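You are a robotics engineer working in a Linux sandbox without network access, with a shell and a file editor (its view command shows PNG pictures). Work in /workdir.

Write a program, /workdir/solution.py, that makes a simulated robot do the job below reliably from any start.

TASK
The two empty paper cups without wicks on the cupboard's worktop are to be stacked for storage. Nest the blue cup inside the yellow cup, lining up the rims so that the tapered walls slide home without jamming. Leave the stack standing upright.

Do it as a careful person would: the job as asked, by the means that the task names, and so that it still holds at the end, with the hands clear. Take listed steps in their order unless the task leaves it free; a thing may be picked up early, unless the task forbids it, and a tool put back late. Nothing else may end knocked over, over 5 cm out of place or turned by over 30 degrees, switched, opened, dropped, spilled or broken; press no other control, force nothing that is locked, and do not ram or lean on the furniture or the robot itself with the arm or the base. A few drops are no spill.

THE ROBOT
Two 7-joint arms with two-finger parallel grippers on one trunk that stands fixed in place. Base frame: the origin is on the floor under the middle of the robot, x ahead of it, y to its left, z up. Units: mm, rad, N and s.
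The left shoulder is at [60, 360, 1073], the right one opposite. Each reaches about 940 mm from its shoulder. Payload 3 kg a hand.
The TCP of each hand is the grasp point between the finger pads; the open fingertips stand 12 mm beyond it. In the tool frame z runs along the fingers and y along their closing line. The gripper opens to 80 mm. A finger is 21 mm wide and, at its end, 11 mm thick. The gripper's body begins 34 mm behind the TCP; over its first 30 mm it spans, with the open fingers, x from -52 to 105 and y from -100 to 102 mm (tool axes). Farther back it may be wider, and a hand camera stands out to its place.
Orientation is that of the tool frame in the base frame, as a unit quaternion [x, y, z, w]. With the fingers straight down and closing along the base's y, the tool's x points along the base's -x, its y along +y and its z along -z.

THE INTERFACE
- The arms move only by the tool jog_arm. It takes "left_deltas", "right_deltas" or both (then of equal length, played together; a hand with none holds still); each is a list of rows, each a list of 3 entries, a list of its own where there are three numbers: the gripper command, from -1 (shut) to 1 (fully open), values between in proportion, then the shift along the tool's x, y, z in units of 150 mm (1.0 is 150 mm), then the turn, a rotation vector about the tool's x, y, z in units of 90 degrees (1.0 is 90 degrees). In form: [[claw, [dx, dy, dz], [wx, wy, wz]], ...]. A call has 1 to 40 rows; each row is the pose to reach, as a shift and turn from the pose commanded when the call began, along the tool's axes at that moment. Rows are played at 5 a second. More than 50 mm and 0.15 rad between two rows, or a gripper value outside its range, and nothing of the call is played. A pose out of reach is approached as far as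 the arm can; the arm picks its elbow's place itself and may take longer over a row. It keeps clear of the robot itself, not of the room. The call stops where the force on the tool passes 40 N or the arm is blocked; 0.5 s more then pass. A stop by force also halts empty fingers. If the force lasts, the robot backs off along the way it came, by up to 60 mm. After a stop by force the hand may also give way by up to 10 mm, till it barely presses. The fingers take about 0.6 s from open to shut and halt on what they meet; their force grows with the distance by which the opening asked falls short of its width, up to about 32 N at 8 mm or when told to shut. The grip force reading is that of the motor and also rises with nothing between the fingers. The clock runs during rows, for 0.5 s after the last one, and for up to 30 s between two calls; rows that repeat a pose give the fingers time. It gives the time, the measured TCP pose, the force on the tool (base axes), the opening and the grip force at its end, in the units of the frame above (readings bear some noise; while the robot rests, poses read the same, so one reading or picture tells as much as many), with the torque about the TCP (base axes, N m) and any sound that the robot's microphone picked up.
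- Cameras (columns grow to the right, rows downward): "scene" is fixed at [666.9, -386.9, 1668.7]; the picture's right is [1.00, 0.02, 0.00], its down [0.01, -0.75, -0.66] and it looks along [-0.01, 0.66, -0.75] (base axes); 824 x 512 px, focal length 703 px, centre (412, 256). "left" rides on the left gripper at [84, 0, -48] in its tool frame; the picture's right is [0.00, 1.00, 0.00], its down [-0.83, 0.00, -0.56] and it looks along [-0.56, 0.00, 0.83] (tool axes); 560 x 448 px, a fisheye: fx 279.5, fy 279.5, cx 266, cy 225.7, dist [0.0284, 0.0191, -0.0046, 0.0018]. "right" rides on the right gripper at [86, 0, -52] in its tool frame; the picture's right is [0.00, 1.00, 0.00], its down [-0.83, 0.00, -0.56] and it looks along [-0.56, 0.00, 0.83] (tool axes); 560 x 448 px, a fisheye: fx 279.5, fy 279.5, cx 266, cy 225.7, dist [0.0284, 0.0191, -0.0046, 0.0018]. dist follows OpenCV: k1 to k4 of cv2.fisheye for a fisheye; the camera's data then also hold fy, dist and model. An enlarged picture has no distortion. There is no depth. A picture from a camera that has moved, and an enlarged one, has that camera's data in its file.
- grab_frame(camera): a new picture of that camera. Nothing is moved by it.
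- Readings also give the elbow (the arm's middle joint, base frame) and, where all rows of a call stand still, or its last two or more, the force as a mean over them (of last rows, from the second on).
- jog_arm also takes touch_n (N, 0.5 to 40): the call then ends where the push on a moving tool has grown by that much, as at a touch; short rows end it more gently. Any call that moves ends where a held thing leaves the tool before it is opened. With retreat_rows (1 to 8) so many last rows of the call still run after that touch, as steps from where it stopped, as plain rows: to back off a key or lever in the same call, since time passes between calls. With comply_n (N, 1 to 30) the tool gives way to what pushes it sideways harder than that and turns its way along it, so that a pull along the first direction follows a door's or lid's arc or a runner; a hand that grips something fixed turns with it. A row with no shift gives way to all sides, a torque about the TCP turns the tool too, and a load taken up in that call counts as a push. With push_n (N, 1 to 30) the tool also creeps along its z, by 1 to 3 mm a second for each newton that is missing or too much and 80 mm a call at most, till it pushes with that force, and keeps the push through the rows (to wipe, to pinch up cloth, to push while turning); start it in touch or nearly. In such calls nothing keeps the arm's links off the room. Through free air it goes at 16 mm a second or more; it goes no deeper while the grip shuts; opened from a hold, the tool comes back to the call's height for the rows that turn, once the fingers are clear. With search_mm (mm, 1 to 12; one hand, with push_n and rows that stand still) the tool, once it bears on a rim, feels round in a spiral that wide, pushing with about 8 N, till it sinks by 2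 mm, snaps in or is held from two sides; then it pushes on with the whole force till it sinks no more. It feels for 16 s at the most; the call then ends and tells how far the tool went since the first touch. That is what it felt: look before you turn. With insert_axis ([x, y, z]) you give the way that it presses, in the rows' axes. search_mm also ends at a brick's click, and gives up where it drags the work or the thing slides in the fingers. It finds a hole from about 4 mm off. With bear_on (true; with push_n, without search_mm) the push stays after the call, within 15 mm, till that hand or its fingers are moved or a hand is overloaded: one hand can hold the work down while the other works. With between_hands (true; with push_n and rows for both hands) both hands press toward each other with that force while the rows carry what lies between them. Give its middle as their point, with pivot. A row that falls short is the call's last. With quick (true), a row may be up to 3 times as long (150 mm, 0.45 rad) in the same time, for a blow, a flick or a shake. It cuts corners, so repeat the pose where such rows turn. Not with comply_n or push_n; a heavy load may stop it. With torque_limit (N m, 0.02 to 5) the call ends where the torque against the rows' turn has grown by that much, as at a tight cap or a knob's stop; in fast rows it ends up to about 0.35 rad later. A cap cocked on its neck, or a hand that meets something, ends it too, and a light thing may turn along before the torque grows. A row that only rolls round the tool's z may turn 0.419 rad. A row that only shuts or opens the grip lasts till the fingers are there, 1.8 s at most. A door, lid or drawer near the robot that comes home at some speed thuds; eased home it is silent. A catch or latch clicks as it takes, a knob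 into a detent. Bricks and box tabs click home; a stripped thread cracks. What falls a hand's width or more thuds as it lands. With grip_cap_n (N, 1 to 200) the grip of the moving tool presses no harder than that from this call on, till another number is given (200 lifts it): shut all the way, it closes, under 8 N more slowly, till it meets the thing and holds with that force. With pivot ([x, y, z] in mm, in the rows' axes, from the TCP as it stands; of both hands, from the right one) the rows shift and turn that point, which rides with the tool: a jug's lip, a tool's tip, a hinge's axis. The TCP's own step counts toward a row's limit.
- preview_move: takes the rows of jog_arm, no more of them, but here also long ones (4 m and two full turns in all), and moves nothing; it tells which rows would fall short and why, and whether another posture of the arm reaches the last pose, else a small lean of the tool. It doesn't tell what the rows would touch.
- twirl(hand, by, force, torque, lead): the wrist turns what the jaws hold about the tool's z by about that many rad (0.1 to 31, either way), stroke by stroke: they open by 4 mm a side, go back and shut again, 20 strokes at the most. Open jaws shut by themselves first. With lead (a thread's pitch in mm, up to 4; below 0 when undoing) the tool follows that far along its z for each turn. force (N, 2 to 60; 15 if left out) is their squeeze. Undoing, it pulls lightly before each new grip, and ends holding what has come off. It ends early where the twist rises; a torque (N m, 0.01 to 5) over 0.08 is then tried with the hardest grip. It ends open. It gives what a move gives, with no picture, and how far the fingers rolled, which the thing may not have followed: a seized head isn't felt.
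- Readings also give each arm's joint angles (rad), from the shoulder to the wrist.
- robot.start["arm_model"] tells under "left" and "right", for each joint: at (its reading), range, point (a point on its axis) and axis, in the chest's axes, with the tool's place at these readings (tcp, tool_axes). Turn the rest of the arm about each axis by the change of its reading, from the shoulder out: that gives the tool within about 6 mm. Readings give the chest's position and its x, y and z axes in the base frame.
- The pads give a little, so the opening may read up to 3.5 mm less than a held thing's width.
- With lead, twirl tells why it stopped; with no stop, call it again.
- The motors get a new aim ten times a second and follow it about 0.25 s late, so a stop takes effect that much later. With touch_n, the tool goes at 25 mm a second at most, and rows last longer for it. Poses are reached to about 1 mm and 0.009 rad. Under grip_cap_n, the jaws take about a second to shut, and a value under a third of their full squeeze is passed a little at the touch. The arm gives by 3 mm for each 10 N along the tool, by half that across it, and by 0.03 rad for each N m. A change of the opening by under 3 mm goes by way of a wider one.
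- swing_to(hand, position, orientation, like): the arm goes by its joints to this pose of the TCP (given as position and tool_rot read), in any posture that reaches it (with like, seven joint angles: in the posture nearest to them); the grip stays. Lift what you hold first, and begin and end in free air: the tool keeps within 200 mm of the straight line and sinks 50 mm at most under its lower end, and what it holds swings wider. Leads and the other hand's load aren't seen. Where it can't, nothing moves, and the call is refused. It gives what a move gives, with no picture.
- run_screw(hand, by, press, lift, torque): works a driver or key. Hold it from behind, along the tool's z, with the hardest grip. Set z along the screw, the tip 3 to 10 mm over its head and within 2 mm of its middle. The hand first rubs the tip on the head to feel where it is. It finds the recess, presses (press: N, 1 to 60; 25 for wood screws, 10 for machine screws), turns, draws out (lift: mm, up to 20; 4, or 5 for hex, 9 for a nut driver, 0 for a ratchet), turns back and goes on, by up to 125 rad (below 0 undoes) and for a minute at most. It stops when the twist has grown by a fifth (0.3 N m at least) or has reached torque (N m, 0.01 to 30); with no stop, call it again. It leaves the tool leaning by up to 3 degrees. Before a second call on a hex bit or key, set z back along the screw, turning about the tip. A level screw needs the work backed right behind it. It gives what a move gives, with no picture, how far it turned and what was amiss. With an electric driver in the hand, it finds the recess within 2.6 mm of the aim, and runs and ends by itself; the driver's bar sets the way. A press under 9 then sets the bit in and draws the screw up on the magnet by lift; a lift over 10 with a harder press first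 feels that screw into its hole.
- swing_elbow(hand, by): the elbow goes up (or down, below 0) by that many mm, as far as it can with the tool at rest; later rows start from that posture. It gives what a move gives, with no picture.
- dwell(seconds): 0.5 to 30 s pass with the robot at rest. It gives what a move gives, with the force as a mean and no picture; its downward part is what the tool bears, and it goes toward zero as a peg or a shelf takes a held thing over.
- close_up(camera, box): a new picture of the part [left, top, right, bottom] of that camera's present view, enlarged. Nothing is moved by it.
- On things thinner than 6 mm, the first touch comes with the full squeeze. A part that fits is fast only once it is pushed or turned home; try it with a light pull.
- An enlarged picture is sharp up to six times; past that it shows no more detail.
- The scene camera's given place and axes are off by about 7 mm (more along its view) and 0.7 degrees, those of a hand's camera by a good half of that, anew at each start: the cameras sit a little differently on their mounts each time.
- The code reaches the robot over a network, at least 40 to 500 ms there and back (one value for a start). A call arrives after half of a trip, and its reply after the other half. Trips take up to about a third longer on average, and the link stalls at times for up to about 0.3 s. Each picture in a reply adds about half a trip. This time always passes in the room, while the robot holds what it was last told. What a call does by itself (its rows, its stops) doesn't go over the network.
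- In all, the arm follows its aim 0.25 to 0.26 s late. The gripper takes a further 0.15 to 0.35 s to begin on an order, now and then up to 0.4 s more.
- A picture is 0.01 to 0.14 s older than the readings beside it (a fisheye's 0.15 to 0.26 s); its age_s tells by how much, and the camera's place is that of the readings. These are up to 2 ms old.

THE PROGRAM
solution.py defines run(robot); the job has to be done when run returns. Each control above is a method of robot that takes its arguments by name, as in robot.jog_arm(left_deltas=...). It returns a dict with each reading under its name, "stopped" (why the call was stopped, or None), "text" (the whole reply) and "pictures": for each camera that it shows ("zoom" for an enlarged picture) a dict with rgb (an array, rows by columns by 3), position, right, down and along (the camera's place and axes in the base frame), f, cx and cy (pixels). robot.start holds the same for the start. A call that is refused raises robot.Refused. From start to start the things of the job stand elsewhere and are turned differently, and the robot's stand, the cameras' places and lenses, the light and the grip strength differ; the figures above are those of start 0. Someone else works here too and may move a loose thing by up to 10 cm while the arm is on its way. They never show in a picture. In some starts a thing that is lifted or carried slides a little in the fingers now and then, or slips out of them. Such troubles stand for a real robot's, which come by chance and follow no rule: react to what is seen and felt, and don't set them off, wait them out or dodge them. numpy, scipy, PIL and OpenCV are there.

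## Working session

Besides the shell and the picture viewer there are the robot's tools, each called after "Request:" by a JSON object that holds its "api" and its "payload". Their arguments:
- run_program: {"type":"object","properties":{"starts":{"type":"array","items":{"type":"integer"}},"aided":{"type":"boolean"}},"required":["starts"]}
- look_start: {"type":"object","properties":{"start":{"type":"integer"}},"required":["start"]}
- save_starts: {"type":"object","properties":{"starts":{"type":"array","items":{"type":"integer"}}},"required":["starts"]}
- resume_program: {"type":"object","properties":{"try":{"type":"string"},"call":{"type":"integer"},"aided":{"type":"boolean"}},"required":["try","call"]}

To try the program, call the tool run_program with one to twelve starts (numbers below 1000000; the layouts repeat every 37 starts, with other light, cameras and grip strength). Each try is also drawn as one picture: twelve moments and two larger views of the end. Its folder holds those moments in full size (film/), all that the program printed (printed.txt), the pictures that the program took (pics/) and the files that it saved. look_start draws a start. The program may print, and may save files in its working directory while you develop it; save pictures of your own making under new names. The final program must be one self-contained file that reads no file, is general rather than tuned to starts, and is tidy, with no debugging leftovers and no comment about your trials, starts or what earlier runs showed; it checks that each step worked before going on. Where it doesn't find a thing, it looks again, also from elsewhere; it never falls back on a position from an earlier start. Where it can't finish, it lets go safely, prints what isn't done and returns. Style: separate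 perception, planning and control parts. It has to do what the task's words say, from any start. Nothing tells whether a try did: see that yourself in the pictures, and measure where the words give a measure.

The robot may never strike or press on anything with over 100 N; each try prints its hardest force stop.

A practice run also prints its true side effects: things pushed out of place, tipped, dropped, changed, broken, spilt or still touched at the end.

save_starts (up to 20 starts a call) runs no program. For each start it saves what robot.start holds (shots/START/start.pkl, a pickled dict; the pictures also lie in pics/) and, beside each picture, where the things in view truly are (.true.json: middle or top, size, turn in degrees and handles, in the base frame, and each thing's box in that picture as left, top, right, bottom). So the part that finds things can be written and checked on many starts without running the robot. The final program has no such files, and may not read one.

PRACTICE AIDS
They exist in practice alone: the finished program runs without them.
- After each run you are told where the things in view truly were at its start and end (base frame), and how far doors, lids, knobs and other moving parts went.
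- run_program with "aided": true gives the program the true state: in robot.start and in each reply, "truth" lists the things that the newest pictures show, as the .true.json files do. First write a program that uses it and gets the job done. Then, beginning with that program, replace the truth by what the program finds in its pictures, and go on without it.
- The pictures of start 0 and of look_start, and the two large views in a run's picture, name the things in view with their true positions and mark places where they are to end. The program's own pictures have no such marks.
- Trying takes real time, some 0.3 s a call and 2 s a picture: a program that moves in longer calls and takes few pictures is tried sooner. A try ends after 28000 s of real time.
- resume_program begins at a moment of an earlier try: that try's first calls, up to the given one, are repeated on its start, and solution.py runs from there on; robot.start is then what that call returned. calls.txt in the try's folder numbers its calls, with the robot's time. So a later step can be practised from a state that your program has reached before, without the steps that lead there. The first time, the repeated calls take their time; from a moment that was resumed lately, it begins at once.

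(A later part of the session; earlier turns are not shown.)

View /workdir/pics/m0.png

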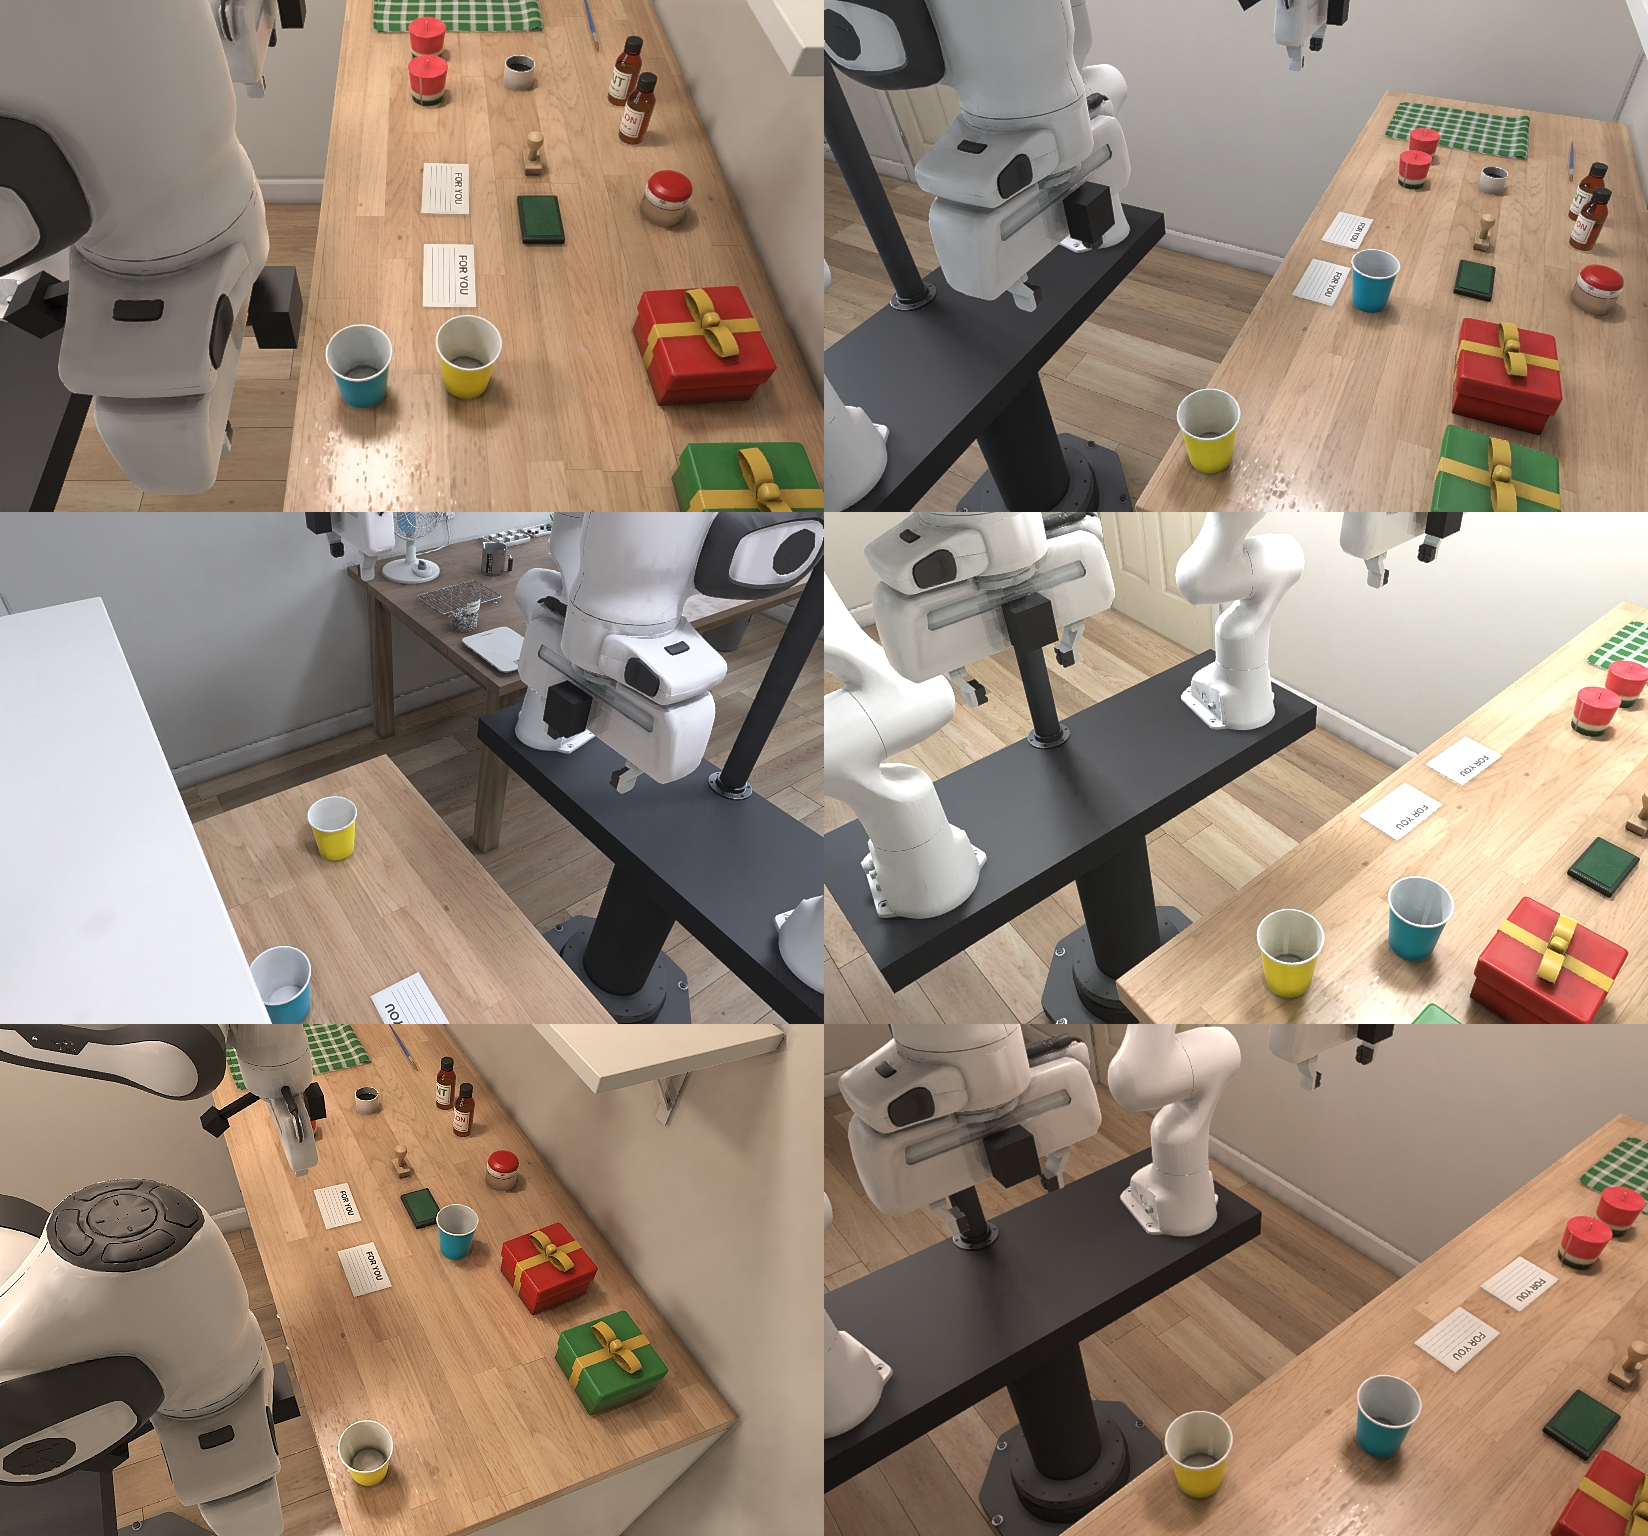

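View /workdir/pics/m1.png

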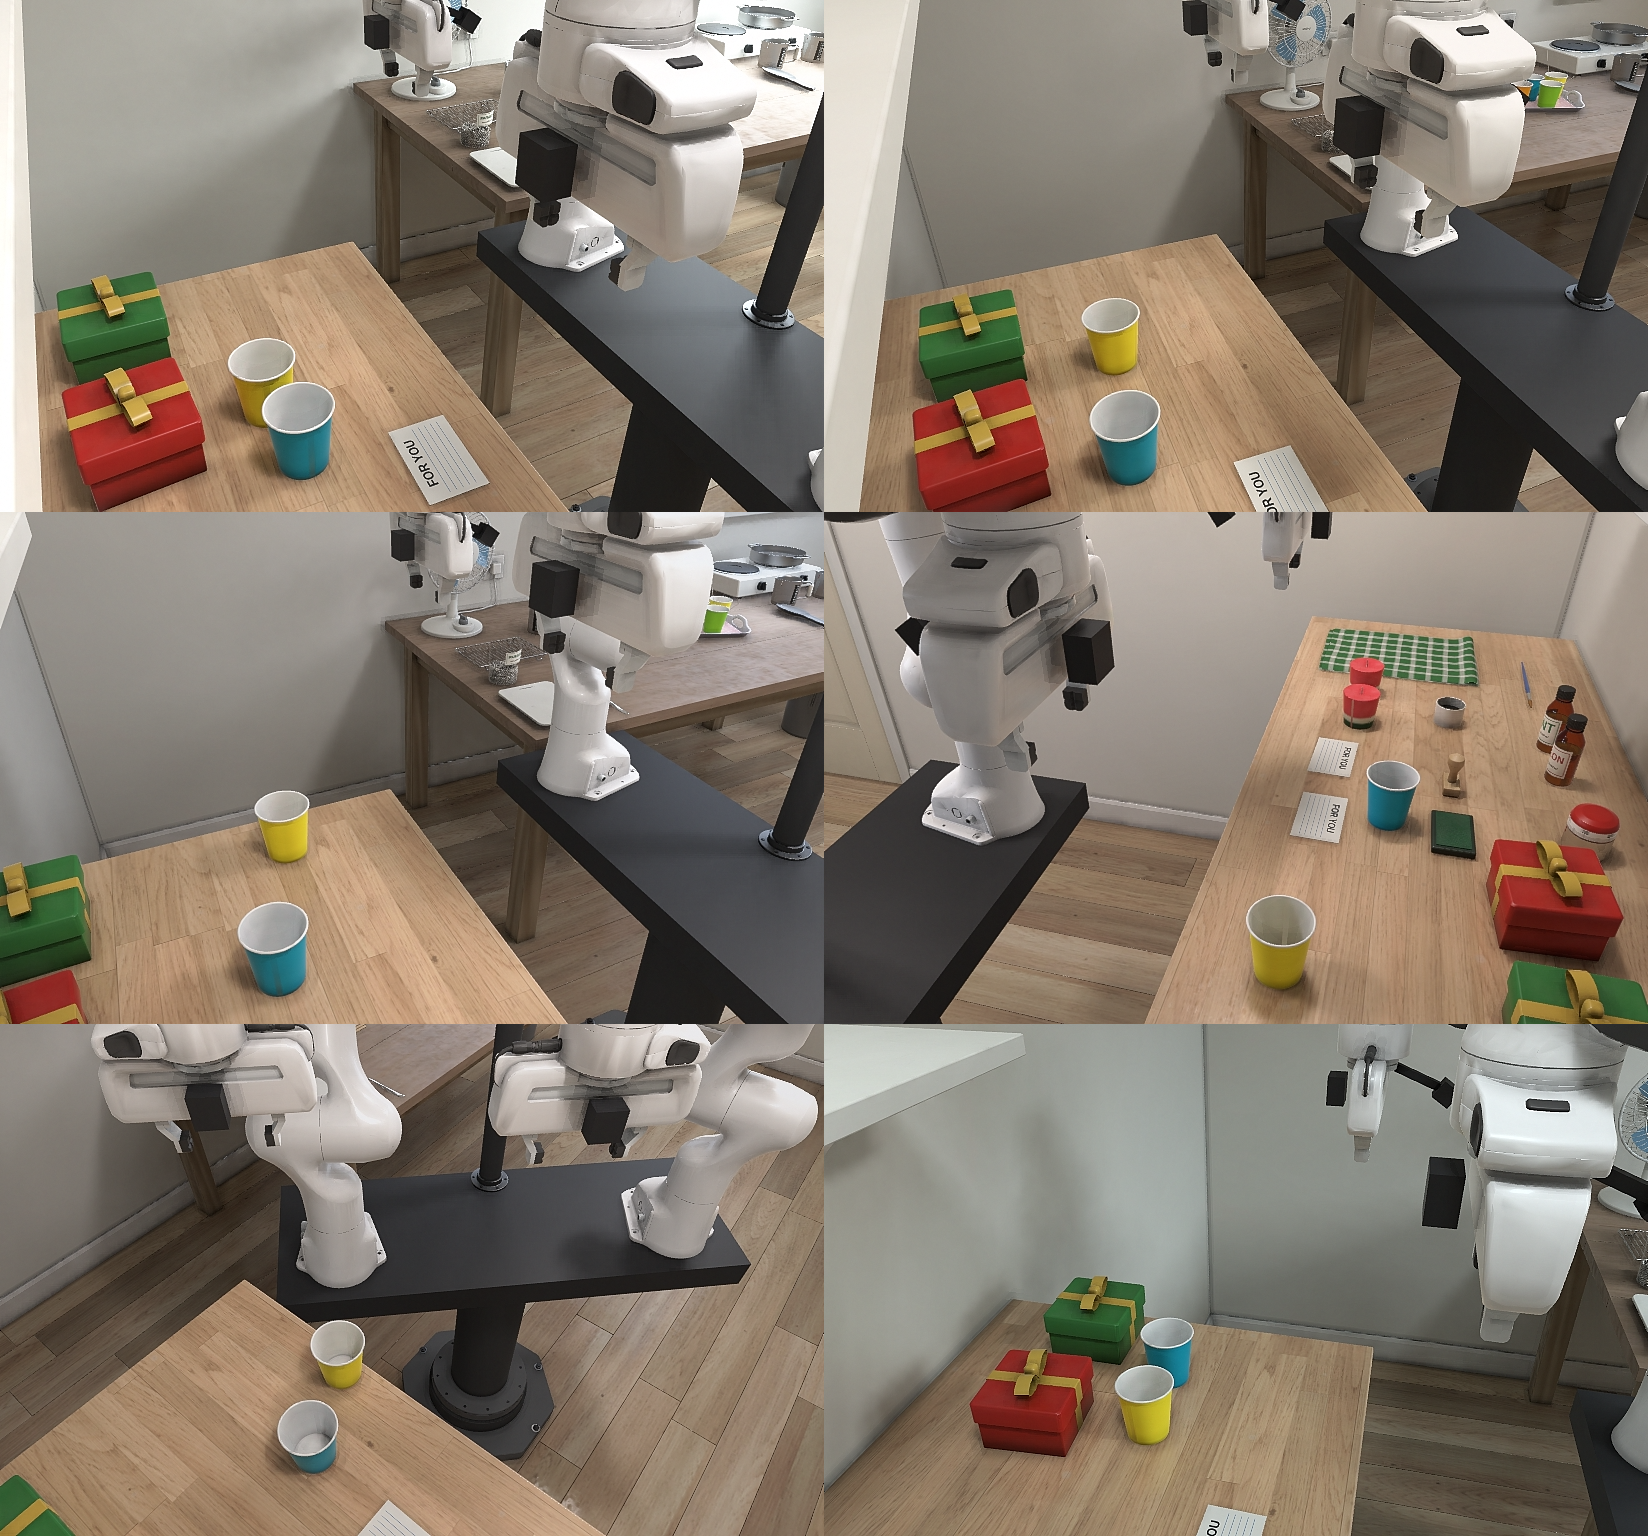

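View /workdir/pics/m2.png

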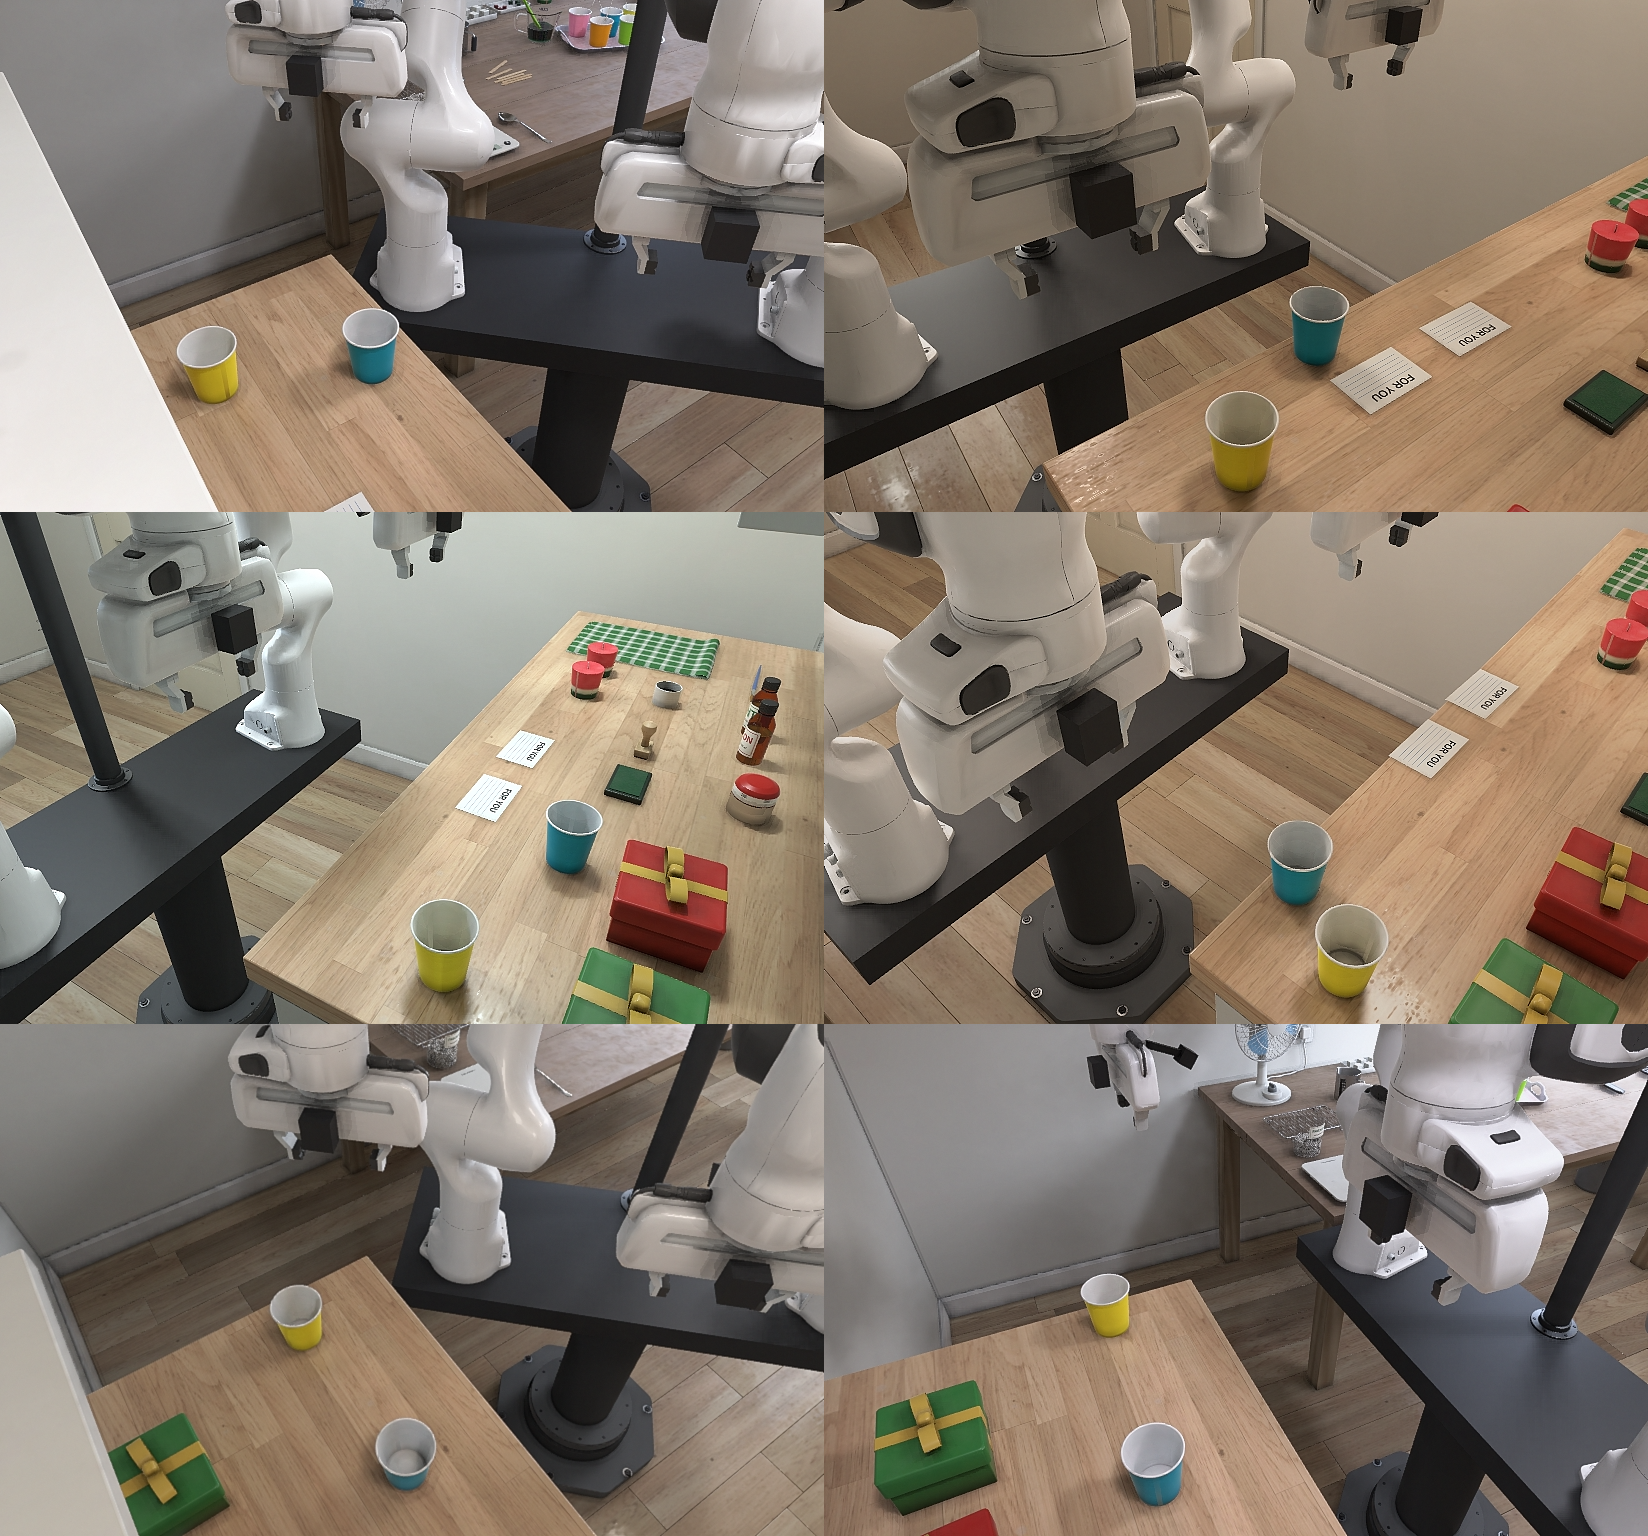

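```bash
cd /workdir; python3 -c "
import cv2,numpy as np
ims=[cv2.imread(f'/workdir/shots/{i}/pics/000_{c}.png') for i in (1,2,4,12,16,19) for c in ('right','left')]
m=np.vstack([np.hstack(ims[k:k+4]) for k in (0,4,8)])
cv2.imwrite('/workdir/pics/m0.png',cv2.resize(m,None,fx=0.8,fy=0.8,interpolation=cv2.INTER_AREA))
"
python3 -c "
import pickle
for i in range(20):
    s=pickle.load(open(f'shots/{i}/start.pkl','rb'))
    p=s['pictures']
    print(i,p['scene']['f'],[ (p[c]['f'],p[c]['fy'],p[c]['cx'],p[c]['cy'],p[c]['dist'].tolist(),(p[c]['position']-s[c+'_position']).round(1).tolist()) for c in ('left',)], s['left_tool_rot'],s['right_tool_rot'])
"
```

```text
0 703.4 [(279.5, 279.5, 266.0, 225.7, [0.0284, 0.0191, -0.0046, 0.0018], [-83.5, 0.2, 48.1])] [0.001, 1.0, 0.0, 0.0] [0.0, 1.0, 0.0, 0.0]
1 590.7 [(279.5, 279.5, 266.0, 225.7, [0.0284, 0.0191, -0.0046, 0.0018], [-86.6, 0.0, 52.0])] [0.0, 1.0, 0.0, 0.0] [0.0, 1.0, 0.0, 0.0]
2 583.1 [(279.5, 279.5, 266.0, 225.7, [0.0284, 0.0191, -0.0046, 0.0018], [-86.4, 0.1, 51.7])] [0.0, 1.0, 0.0, 0.0] [0.0, 1.0, 0.0, 0.0]
3 684.4 [(279.5, 279.5, 266.0, 225.7, [0.0284, 0.0191, -0.0046, 0.0018], [-86.5, 0.1, 51.7])] [0.0, 1.0, 0.0, 0.0] [0.0, 1.0, 0.0, 0.0]
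4 611.3 [(279.5, 279.5, 266.0, 225.7, [0.0284, 0.0191, -0.0046, 0.0018], [-86.5, 0.2, 51.8])] [0.001, 1.0, 0.0, 0.0] [0.001, 1.0, 0.0, 0.0]
5 667.0 [(279.5, 279.5, 266.0, 225.7, [0.0284, 0.0191, -0.0046, 0.0018], [-86.7, 0.3, 52.0])] [0.0, 1.0, 0.0, 0.0] [0.0, 1.0, 0.0, 0.0]
6 703.4 [(279.5, 279.5, 266.0, 225.7, [0.0284, 0.0191, -0.0046, 0.0018], [-86.7, 0.5, 51.9])] [0.0, 1.0, 0.0, 0.0] [0.0, 1.0, 0.0, 0.0]
7 648.1 [(279.5, 279.5, 266.0, 225.7, [0.0284, 0.0191, -0.0046, 0.0018], [-86.3, 0.1, 51.7])] [0.001, 1.0, 0.0, 0.0] [0.0, 1.0, 0.0, 0.0]
8 628.3 [(279.5, 279.5, 266.0, 225.7, [0.0284, 0.0191, -0.0046, 0.0018], [-86.6, -0.1, 51.8])] [0.0, 1.0, 0.0, 0.0] [0.0, 1.0, 0.0, 0.0]
9 659.4 [(279.5, 279.5, 266.0, 225.7, [0.0284, 0.0191, -0.0046, 0.0018], [-86.3, -0.1, 51.7])] [0.0, 1.0, 0.0, 0.0] [0.0, 1.0, 0.0, 0.0]
10 590.7 [(279.5, 279.5, 266.0, 225.7, [0.0284, 0.0191, -0.0046, 0.0018], [-87.0, 0.1, 51.9])] [0.0, 1.0, 0.0, 0.0] [0.0, 1.0, 0.0, 0.0]
11 703.4 [(279.5, 279.5, 266.0, 225.7, [0.0284, 0.0191, -0.0046, 0.0018], [-86.4, -0.4, 51.8])] [0.0, 1.0, 0.0, 0.0] [0.0, 1.0, 0.0, 0.0]
12 703.4 [(279.5, 279.5, 266.0, 225.7, [0.0284, 0.0191, -0.0046, 0.0018], [-86.4, -0.1, 51.9])] [0.0, 1.0, 0.0, 0.0] [0.0, 1.0, 0.0, 0.0]
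13 647.8 [(279.5, 279.5, 266.0, 225.7, [0.0284, 0.0191, -0.0046, 0.0018], [-86.3, -0.3, 51.8])] [0.0, 1.0, 0.0, 0.0] [0.0, 1.0, 0.0, 0.0]
14 589.3 [(279.5, 279.5, 266.0, 225.7, [0.0284, 0.0191, -0.0046, 0.0018], [-86.5, -0.4, 51.6])] [0.0, 1.0, 0.0, 0.0] [0.0, 1.0, 0.0, 0.0]
15 703.4 [(279.5, 279.5, 266.0, 225.7, [0.0284, 0.0191, -0.0046, 0.0018], [-86.5, 0.2, 51.7])] [0.0, 1.0, 0.0, 0.0] [0.0, 1.0, 0.0, 0.0]
16 617.6 [(279.5, 279.5, 266.0, 225.7, [0.0284, 0.0191, -0.0046, 0.0018], [-86.4, 0.0, 52.1])] [0.0, 1.0, 0.0, 0.0] [0.0, 1.0, 0.0, 0.0]
17 582.3 [(279.5, 279.5, 266.0, 225.7, [0.0284, 0.0191, -0.0046, 0.0018], [-86.7, 0.0, 51.8])] [0.0, 1.0, 0.0, 0.0] [0.0, 1.0, 0.0, 0.0]
18 703.4 [(279.5, 279.5, 266.0, 225.7, [0.0284, 0.0191, -0.0046, 0.0018], [-86.3, 0.2, 51.7])] [0.0, 1.0, 0.0, 0.0] [0.0, 1.0, 0.0, 0.0]
19 543.2 [(279.5, 279.5, 266.0, 225.7, [0.0284, 0.0191, -0.0046, 0.0018], [-86.3, -0.7, 51.9])] [0.0, 1.0, 0.0, 0.0] [0.0, 1.0, 0.0, 0.0]
```

View /workdir/pics/m0.png

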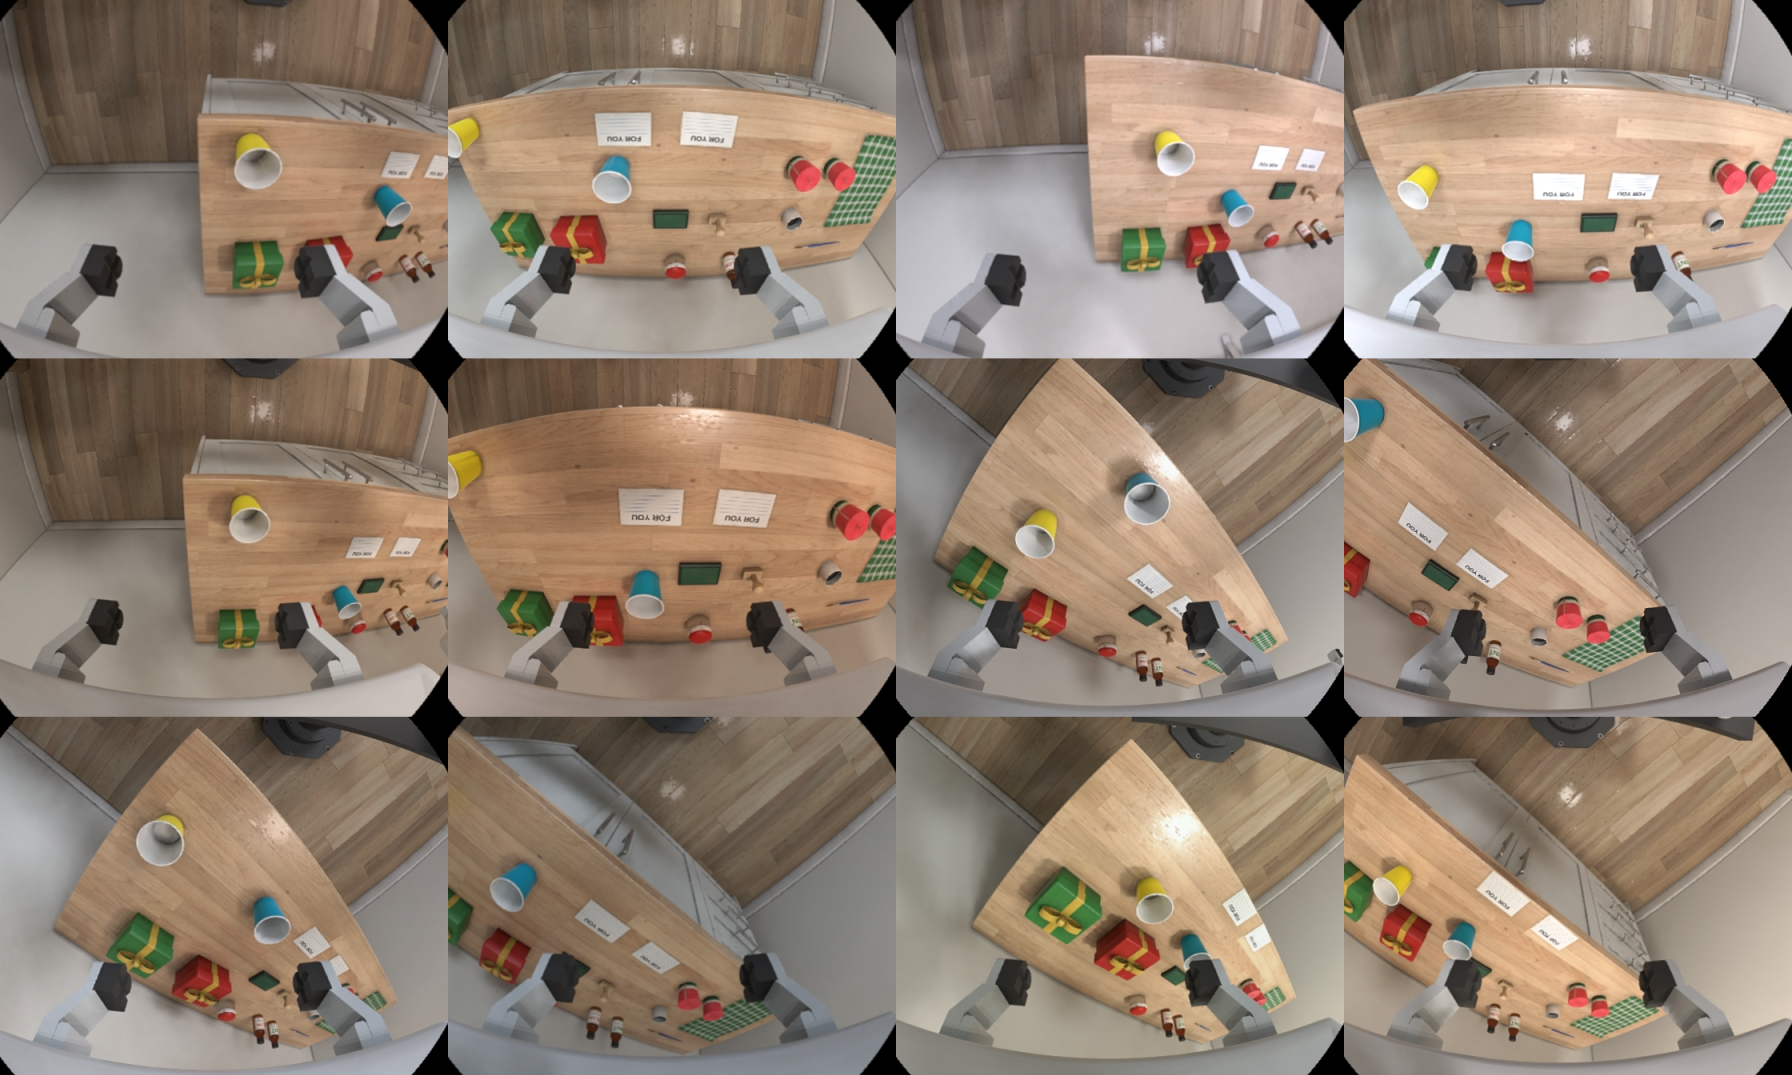

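```bash
mkdir -p /workdir/dev; cd /workdir; cat > dev/base.py <<'EOF'
import numpy as np, pickle, cv2
from scipy.spatial.transform import Rotation as Rot

def tool_R(heading, lean=0.0):
    h=np.array([np.cos(heading),np.sin(heading),0]); up=np.array([0,0,1.])
    z=h*np.sin(lean)-up*np.cos(lean); y=np.cross(up,h)
    return np.column_stack([np.cross(y,z),y,z])

class Arm:
    def __init__(s,robot,side):
        s.r=robot; s.side=side; s.last=robot.start; s.claw=1.0
    @property
    def p(s): return np.array(s.last[s.side+'_position'],float)
    @property
    def R(s): return Rot.from_quat(s.last[s.side+'_tool_rot']).as_matrix()
    def move(s,p=None,R=None,claw=None,step=35,hold=0,**kw):
        p=s.p if p is None else np.array(p,float); R=s.R if R is None else R
        if claw is not None: s.claw=claw
        d=s.R.T@(p-s.p); w=Rot.from_matrix(s.R.T@R).as_rotvec()
        n=int(max(1,np.ceil(np.linalg.norm(d)/step),np.ceil(np.linalg.norm(w)/0.12)))
        rows=[[s.claw,(d*k/n/150).tolist(),(w*k/n/(np.pi/2)).tolist()] for k in list(range(1,n+1))+[n]*hold]
        s.last=s.r.jog_arm(**{s.side+'_deltas':rows},**kw)
        L=s.last
        print('t',L['time'],'goal',p.round(1),'at',s.p,'ang',round(float(np.linalg.norm(Rot.from_matrix(s.R.T@R).as_rotvec())),3),'F',L[s.side+'_force'],'w',L[s.side+'_gripper_width'],'gf',L[s.side+'_gripper_force'],'stop',L['stopped'],list(L['pictures']))
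        return L
def cups(rep):
    return [t for t in rep['truth'] if t['name']=='paper cup']
EOF
cat dev/base.py > solution.py; cat >> solution.py <<'EOF'
def run(robot):
    print(robot.start['truth'])
    b=np.array([607.,55,991]); y=np.array([730.,68,991])
    o=Arm(robot,'right'); o.move([450,-330,1268])
    print(o.last['text']); print(o.last.keys())
    a=Arm(robot,'left'); a.last=o.last
    R=tool_R(-0.5)
    a.move(b+[0,0,120],R)
    r=robot.close_up(camera='left',box=[166,130,366,330]); print(r['text']); print({k:(v if k!='rgb' else v.shape) for k,v in r['pictures']['zoom'].items()})
    a.move(b+[0,0,30],R)
    robot.grab_frame(camera='left')
    a.move(b+[0,0,-3],R,step=10,touch_n=3)
    robot.grab_frame(camera='left')
    a.move(claw=-1,grip_cap_n=4,hold=2)
    print(a.last['text'])
    robot.grab_frame(camera='left')
    robot.close_up(camera='scene',box=[300,290,460,420])
    a.move(b+[0,0,100],R,step=25)
    a.move(y+[0,0,100],R,step=25)
    robot.grab_frame(camera='left')
    robot.close_up(camera='scene',box=[380,220,560,420])
    print(cups(a.last))
    a.move(y+[0,0,40],R,step=15,touch_n=2)
    robot.grab_frame(camera='left')
    a.move(y+[0,0,5],R,step=4,touch_n=2)
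    print(a.last['text'])
    print(cups(a.last))
    robot.close_up(camera='scene',box=[400,280,540,420])
    a.move(a.p+[0,0,2],claw=1,hold=3)
    a.move(y+[0,0,120],R)
    print(cups(a.last))
    robot.close_up(camera='left',box=[166,130,366,330])
    robot.close_up(camera='scene',box=[400,280,540,420])
EOF
```

```text
(no output)
```

Request:
{"api": "run_program", "payload": {"starts": [0], "aided": true}}

```text
start 0: the program ran to its end; ended at 26 s after 22 calls; force stops 0; side effects: none; picture: runs/002_start0/film.png
truly, at the start (base frame, mm): paper cup middle [607.0, 55.0, 950.0], turned -103.0 degrees; spare cup top [730.0, 68.0, 915.0], turned 90.0 degrees; index card middle [715.0, 230.0, 911.0], turned -91.0 degrees; index card middle [715.0, 400.0, 911.0], turned -93.0 degrees; paper cup middle [730.0, 68.0, 950.0], turned 90.0 degrees
truly, at the end (base frame, mm): paper cup middle [730.0, 67.0, 978.0], turned -112.0 degrees; spare cup top [731.0, 67.0, 915.0], turned 91.0 degrees; paper cup middle [731.0, 67.0, 950.0], turned 91.0 degrees; index card middle [715.0, 230.0, 911.0], turned -91.0 degrees; box lid middle [1005.0, 90.0, 982.0], turned -86.0 degrees; gift box middle [1005.0, 90.0, 946.0], turned -86.0 degrees; ink pad middle [850.0, 330.0, 917.0], turned -90.0 degrees; box lid middle [1005.0, -110.0, 982.0], turned -89.0 degrees; gift box middle [1005.0, -110.0, 946.0], turned -89.0 degrees; index card middle [715.0, 400.0, 911.0], turned -93.0 degrees; rubber stamp middle [850.0, 450.0, 942.0], turned -90.0 degrees; dial middle [1030.0, 350.0, 958.0], turned to 0.0 degrees (shut 0.0, open 355.0)
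truly, parts that move: dial turns from 0 (shut) to 355 (open) degrees: 0 at the start, 0 to 0 on the way, 0 at the end
ne []
t 18.1 goal [ 730.   68. 1091.] at [ 730.6   68.9 1090.6] ang 0.004 F [-0.5, -1.0, -0.3] w 54.5 gf 8.7 stop None []
[{'name': 'paper cup', 'centre': [731.0, 68.0, 1045.0], 'size': [72.0, 72.0, 81.0], 'yaw': -106.0, 'tilt': 1, 'foot_top_z': [1004.0, 1086.0]}, {'name': 'paper cup', 'centre': [730.0, 68.0, 950.0], 'size': [72.0, 72.0, 81.0], 'yaw': 90.0, 'tilt': 0, 'foot_top_z': [910.0, 991.0]}]
t 21.7 goal [ 730.   68. 1031.] at [ 730.3   67.4 1031.4] ang 0.004 F [-0.4, -0.2, 0.3] w 55.2 gf 4.2 stop None []
t 23.1 goal [730.  68. 996.] at [ 730.2   67.2 1027.8] ang 0.004 F [-0.3, 0.1, -0.1] w 55.2 gf 4.8 stop stopped in row 3 (left hand): the force on the tool changed by as much as was asked; the commanded pose now lies on the row's line, as far along as the tool got []
time: 23.1
left_position: [730.2, 67.2, 1027.8]
left_tool_rot: [0.249, 0.969, 0.001, 0.0]
left_force: [-0.3, 0.1, -0.1]
left_moment: [-0.02, 0.01, 0.03]
left_gripper_width: 55.2
left_gripper_force: 4.8
left_joint angles: [0.26, 0.641, 0.218, 1.265, -0.14, 1.25, -0.023]
left_elbow: [301.3, 275.3, 1277.8]
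right_position: [448.6, -329.8, 1267.2]
right_tool_rot: [0.0, 1.0, 0.0, 0.0]
right_force: [-0.4, -0.3, 0.1]
right_moment: [0.0, -0.01, -0.02]
right_gripper_width: 79.9
right_gripper_force: 0.0
right_joint angles: [0.204, -0.511, -0.093, 2.072, -0.045, 1.578, 0.124]
right_elbow: [-21.9, -382.6, 1389.9]
left joints allow a turn about the tool's z of: [3.84, -2.269]
chest position: [0.0, 0.0, 1073.0]
chest axes: [[1.0, 0.0, 0.0], [0.0, 1.0, 0.0], [0.0, 0.0, 1.0]]
stopped in row 3 (left hand): the force on the tool changed by as much as was asked; the commanded pose now lies on the row's line, as far along as the tool got
[{'name': 'paper cup', 'centre': [730.0, 67.0, 981.0], 'size': [72.0, 72.0, 81.0], 'yaw': -106.0, 'tilt': 1, 'foot_top_z': [941.0, 1022.0]}, {'name': 'paper cup', 'centre': [731.0, 67.0, 950.0], 'size': [72.0, 72.0, 81.0], 'yaw': 91.0, 'tilt': 0, 'foot_top_z': [910.0, 991.0]}]
t 24.7 goal [ 730.2   67.2 1029.8] at [ 730.2   67.3 1030.2] ang 0.0 F [1.0, 0.5, 0.7] w 80.0 gf 0.1 stop None []
t 25.9 goal [ 730.   68. 1111.] at [ 729.3   67.3 1111.1] ang 0.008 F [0.5, -0.5, 0.1] w 80.0 gf 0.1 stop None []
[{'name': 'paper cup', 'centre': [730.0, 67.0, 978.0], 'size': [72.0, 72.0, 81.0], 'yaw': -112.0, 'tilt': 0, 'foot_top_z': [938.0, 1019.0]}, {'name': 'paper cup', 'centre': [731.0, 67.0, 950.0], 'size': [72.0, 72.0, 81.0], 'yaw': 91.0, 'tilt': 0, 'foot_top_z': [910.0, 991.0]}]
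```

```bash
cd /workdir/runs/002_start0; ls . pics film; cat printed.txt | cut -c1-420 | sed -n '2,200p' | grep -v -E '^(right_|chest|left_(elbow|joint))' | head -60
```

```text
.:
calls.txt
film
film.png
pics
printed.txt
solution.py

film:
00_0s.png
01_0s.png
02_5s.png
03_5s.png
04_13s.png
05_13s.png
06_18s.png
07_18s.png
08_25s.png
09_25s.png
10_26s.png
11_26s.png

pics:
000_left.json
000_left.png
000_right.json
000_right.png
000_scene.json
000_scene.png
004_zoom.json
004_zoom.png
006_left.json
006_left.png
008_left.json
008_left.png
011_left.json
011_left.png
012_zoom.json
012_zoom.png
015_left.json
015_left.png
017_zoom.json
017_zoom.png
019_left.json
019_left.png
021_zoom.json
021_zoom.png
025_zoom.json
025_zoom.png
026_zoom.json
026_zoom.png
t 2.0 goal [ 450. -330. 1268.] at [ 448.7 -329.7 1267. ] ang 0.003 F [-0.3, -0.2, -0.6] w 79.9 gf 0.0 stop None []
time: 2.0
left_position: [504.8, 279.7, 1219.7]
left_tool_rot: [0.001, 1.0, 0.0, 0.0]
left_force: [-0.3, 0.3, -0.9]
left_moment: [-0.03, 0.0, 0.01]
left_gripper_width: 80.2
left_gripper_force: 0.1
right joints allow a turn about the tool's z of: [2.094, -5.061]
dict_keys(['stopped', 'text', 'time', 'left_position', 'left_tool_rot', 'left_force', 'left_moment', 'left_gripper_width', 'left_gripper_force', 'left_joint angles', 'left_elbow', 'right_position', 'right_tool_rot', 'right_force', 'right_moment', 'right_gripper_width', 'right_gripper_force', 'right_joint angles', 'right_elbow', "right joints allow a turn about the tool's z of", 'chest position', 'chest axes', 'truth'
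t 5.1 goal [ 607.   55. 1111.] at [ 606.9   55.  1111.9] ang 0.006 F [0.1, -0.6, 0.6] w 80.2 gf 0.1 stop None []
2.57 times; it has an f, cx and cy of its own
{'position': array([ 533.1,   95. , 1160.2]), 'right': array([ 0.4767,  0.879 , -0.0045]), 'down': array([ 0.729 , -0.3925,  0.561 ]), 'along': array([ 0.4913, -0.2706, -0.8278]), 'f': 719.5, 'cx': 279.8, 'cy': 266.8, 'age_s': 0.252, 'rgb': (560, 560, 3)}
t 7.3 goal [ 607.   55. 1021.] at [ 608.    55.3 1019.9] ang 0.005 F [-0.9, -0.5, -0.5] w 80.2 gf 0.0 stop None []
t 9.5 goal [607.  55. 988.] at [607.7  56.  988.2] ang 0.005 F [0.5, 0.2, -0.3] w 80.2 gf 0.1 stop None []
t 13.2 goal [607.7  56.  988.2] at [607.6  56.1 988.7] ang 0.0 F [-0.6, 0.4, -0.3] w 63.2 gf 3.3 stop None []
time: 13.2
left_position: [607.6, 56.1, 988.7]
left_tool_rot: [0.246, 0.969, 0.002, -0.001]
left_force: [-0.6, 0.4, -0.3]
left_mean force: [0.0, -0.08, -0.04]
left_moment: [0.04, -0.03, 0.0]
left_gripper_width: 63.2
left_gripper_force: 3.3
left joints allow a turn about the tool's z of: [4.189, -2.094]
t 15.8 goal [ 607.   55. 1091.] at [ 605.1   53.3 1091.8] ang 0.004 F [-0.8, -0.1, 0.3] w 58.9 gf 8.0 stop None []
t 18.1 goal [ 730.   68. 1091.] at [ 730.6   68.9 1090.6] ang 0.004 F [-0.5, -1.0, -0.3] w 54.5 gf 8.7 stop None []
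[{'name': 'paper cup', 'centre': [731.0, 68.0, 1045.0], 'size': [72.0, 72.0, 81.0], 'yaw': -106.0, 'tilt': 1, 'foot_top_z': [1004.0, 1086.0]}, {'name': 'paper cup', 'centre': [730.0, 68.0, 950.0], 'size': [72.0, 72.0, 81.0], 'yaw': 90.0, 'tilt': 0, 'foot_top_z': [910.0, 991.0]}]
t 21.7 goal [ 730.   68. 1031.] at [ 730.3   67.4 1031.4] ang 0.004 F [-0.4, -0.2, 0.3] w 55.2 gf 4.2 stop None []
t 23.1 goal [730.  68. 996.] at [ 730.2   67.2 1027.8] ang 0.004 F [-0.3, 0.1, -0.1] w 55.2 gf 4.8 stop stopped in row 3 (left hand): the force on the tool changed by as much as was asked; the commanded pose now lies on the row's line, as far along as the tool got []
time: 23.1
left_position: [730.2, 67.2, 1027.8]
left_tool_rot: [0.249, 0.969, 0.001, 0.0]
left_force: [-0.3, 0.1, -0.1]
left_moment: [-0.02, 0.01, 0.03]
left_gripper_width: 55.2
left_gripper_force: 4.8
left joints allow a turn about the tool's z of: [3.84, -2.269]
stopped in row 3 (left hand): the force on the tool changed by as much as was asked; the commanded pose now lies on the row's line, as far along as the tool got
[{'name': 'paper cup', 'centre': [730.0, 67.0, 981.0], 'size': [72.0, 72.0, 81.0], 'yaw': -106.0, 'tilt': 1, 'foot_top_z': [941.0, 1022.0]}, {'name': 'paper cup', 'centre': [731.0, 67.0, 950.0], 'size': [72.0, 72.0, 81.0], 'yaw': 91.0, 'tilt': 0, 'foot_top_z': [910.0, 991.0]}]
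t 24.7 goal [ 730.2   67.2 1029.8] at [ 730.2   67.3 1030.2] ang 0.0 F [1.0, 0.5, 0.7] w 80.0 gf 0.1 stop None []
t 25.9 goal [ 730.   68. 1111.] at [ 729.3   67.3 1111.1] ang 0.008 F [0.5, -0.5, 0.1] w 80.0 gf 0.1 stop None []
[{'name': 'paper cup', 'centre': [730.0, 67.0, 978.0], 'size': [72.0, 72.0, 81.0], 'yaw': -112.0, 'tilt': 0, 'foot_top_z': [938.0, 1019.0]}, {'name': 'paper cup', 'centre': [731.0, 67.0, 950.0], 'size': [72.0, 72.0, 81.0], 'yaw': 91.0, 'tilt': 0, 'foot_top_z': [910.0, 991.0]}]
```

View /workdir/runs/002_start0/film.png

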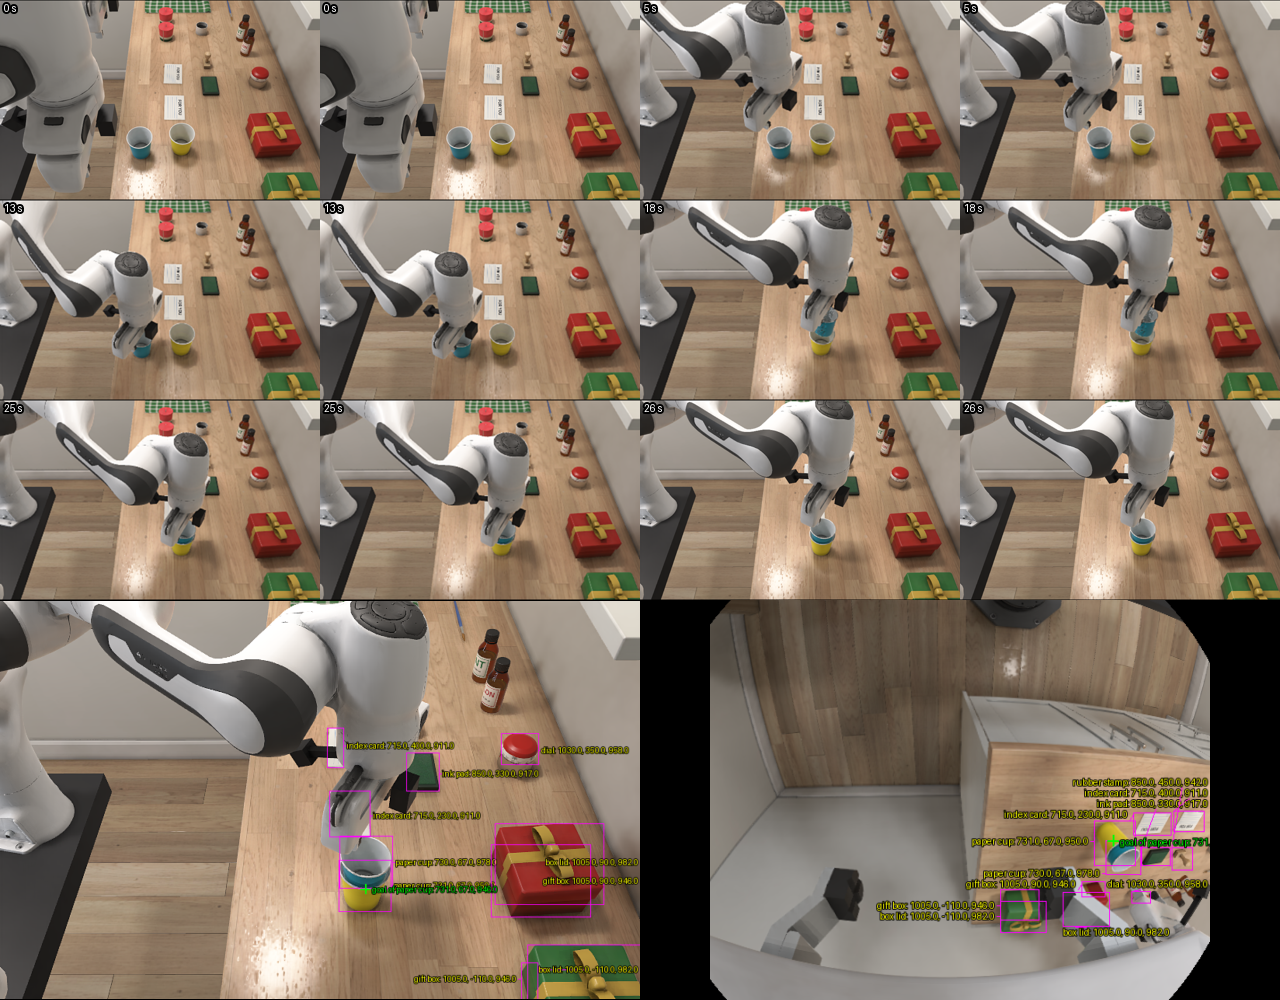

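```bash
cd /workdir; cat > dev/mont.py <<'EOF'
import sys,cv2,numpy as np
def mont(ims,out,cols=4,h=400,labels=None):
    t=[]
    for k,im in enumerate(ims):
        im=cv2.resize(im,(int(im.shape[1]*h/im.shape[0]),h),interpolation=cv2.INTER_AREA if im.shape[0]>h else cv2.INTER_CUBIC)
        if labels: cv2.putText(im,labels[k],(3,14),cv2.FONT_HERSHEY_SIMPLEX,0.5,(255,0,255),1,cv2.LINE_AA)
        t.append(im)
    rows=[np.hstack(t[i:i+cols]) for i in range(0,len(t),cols)]
    W=max(r.shape[1] for r in rows)
    cv2.imwrite(out,np.vstack([np.pad(r,((0,0),(0,W-r.shape[1]),(0,0))) for r in rows]))
if __name__=='__main__':
    cols,h=int(sys.argv[1]),int(sys.argv[2]); f=sys.argv[3:]
    mont([cv2.imread(x) for x in f],'/workdir/pics/m.png',cols,h,[x.split('/')[-1][:-4] for x in f])
EOF
cd runs/002_start0/pics; python3 /workdir/dev/mont.py 4 380 00[4-9]*.png 01*.png 02*.png
```

```text
(no output)
```

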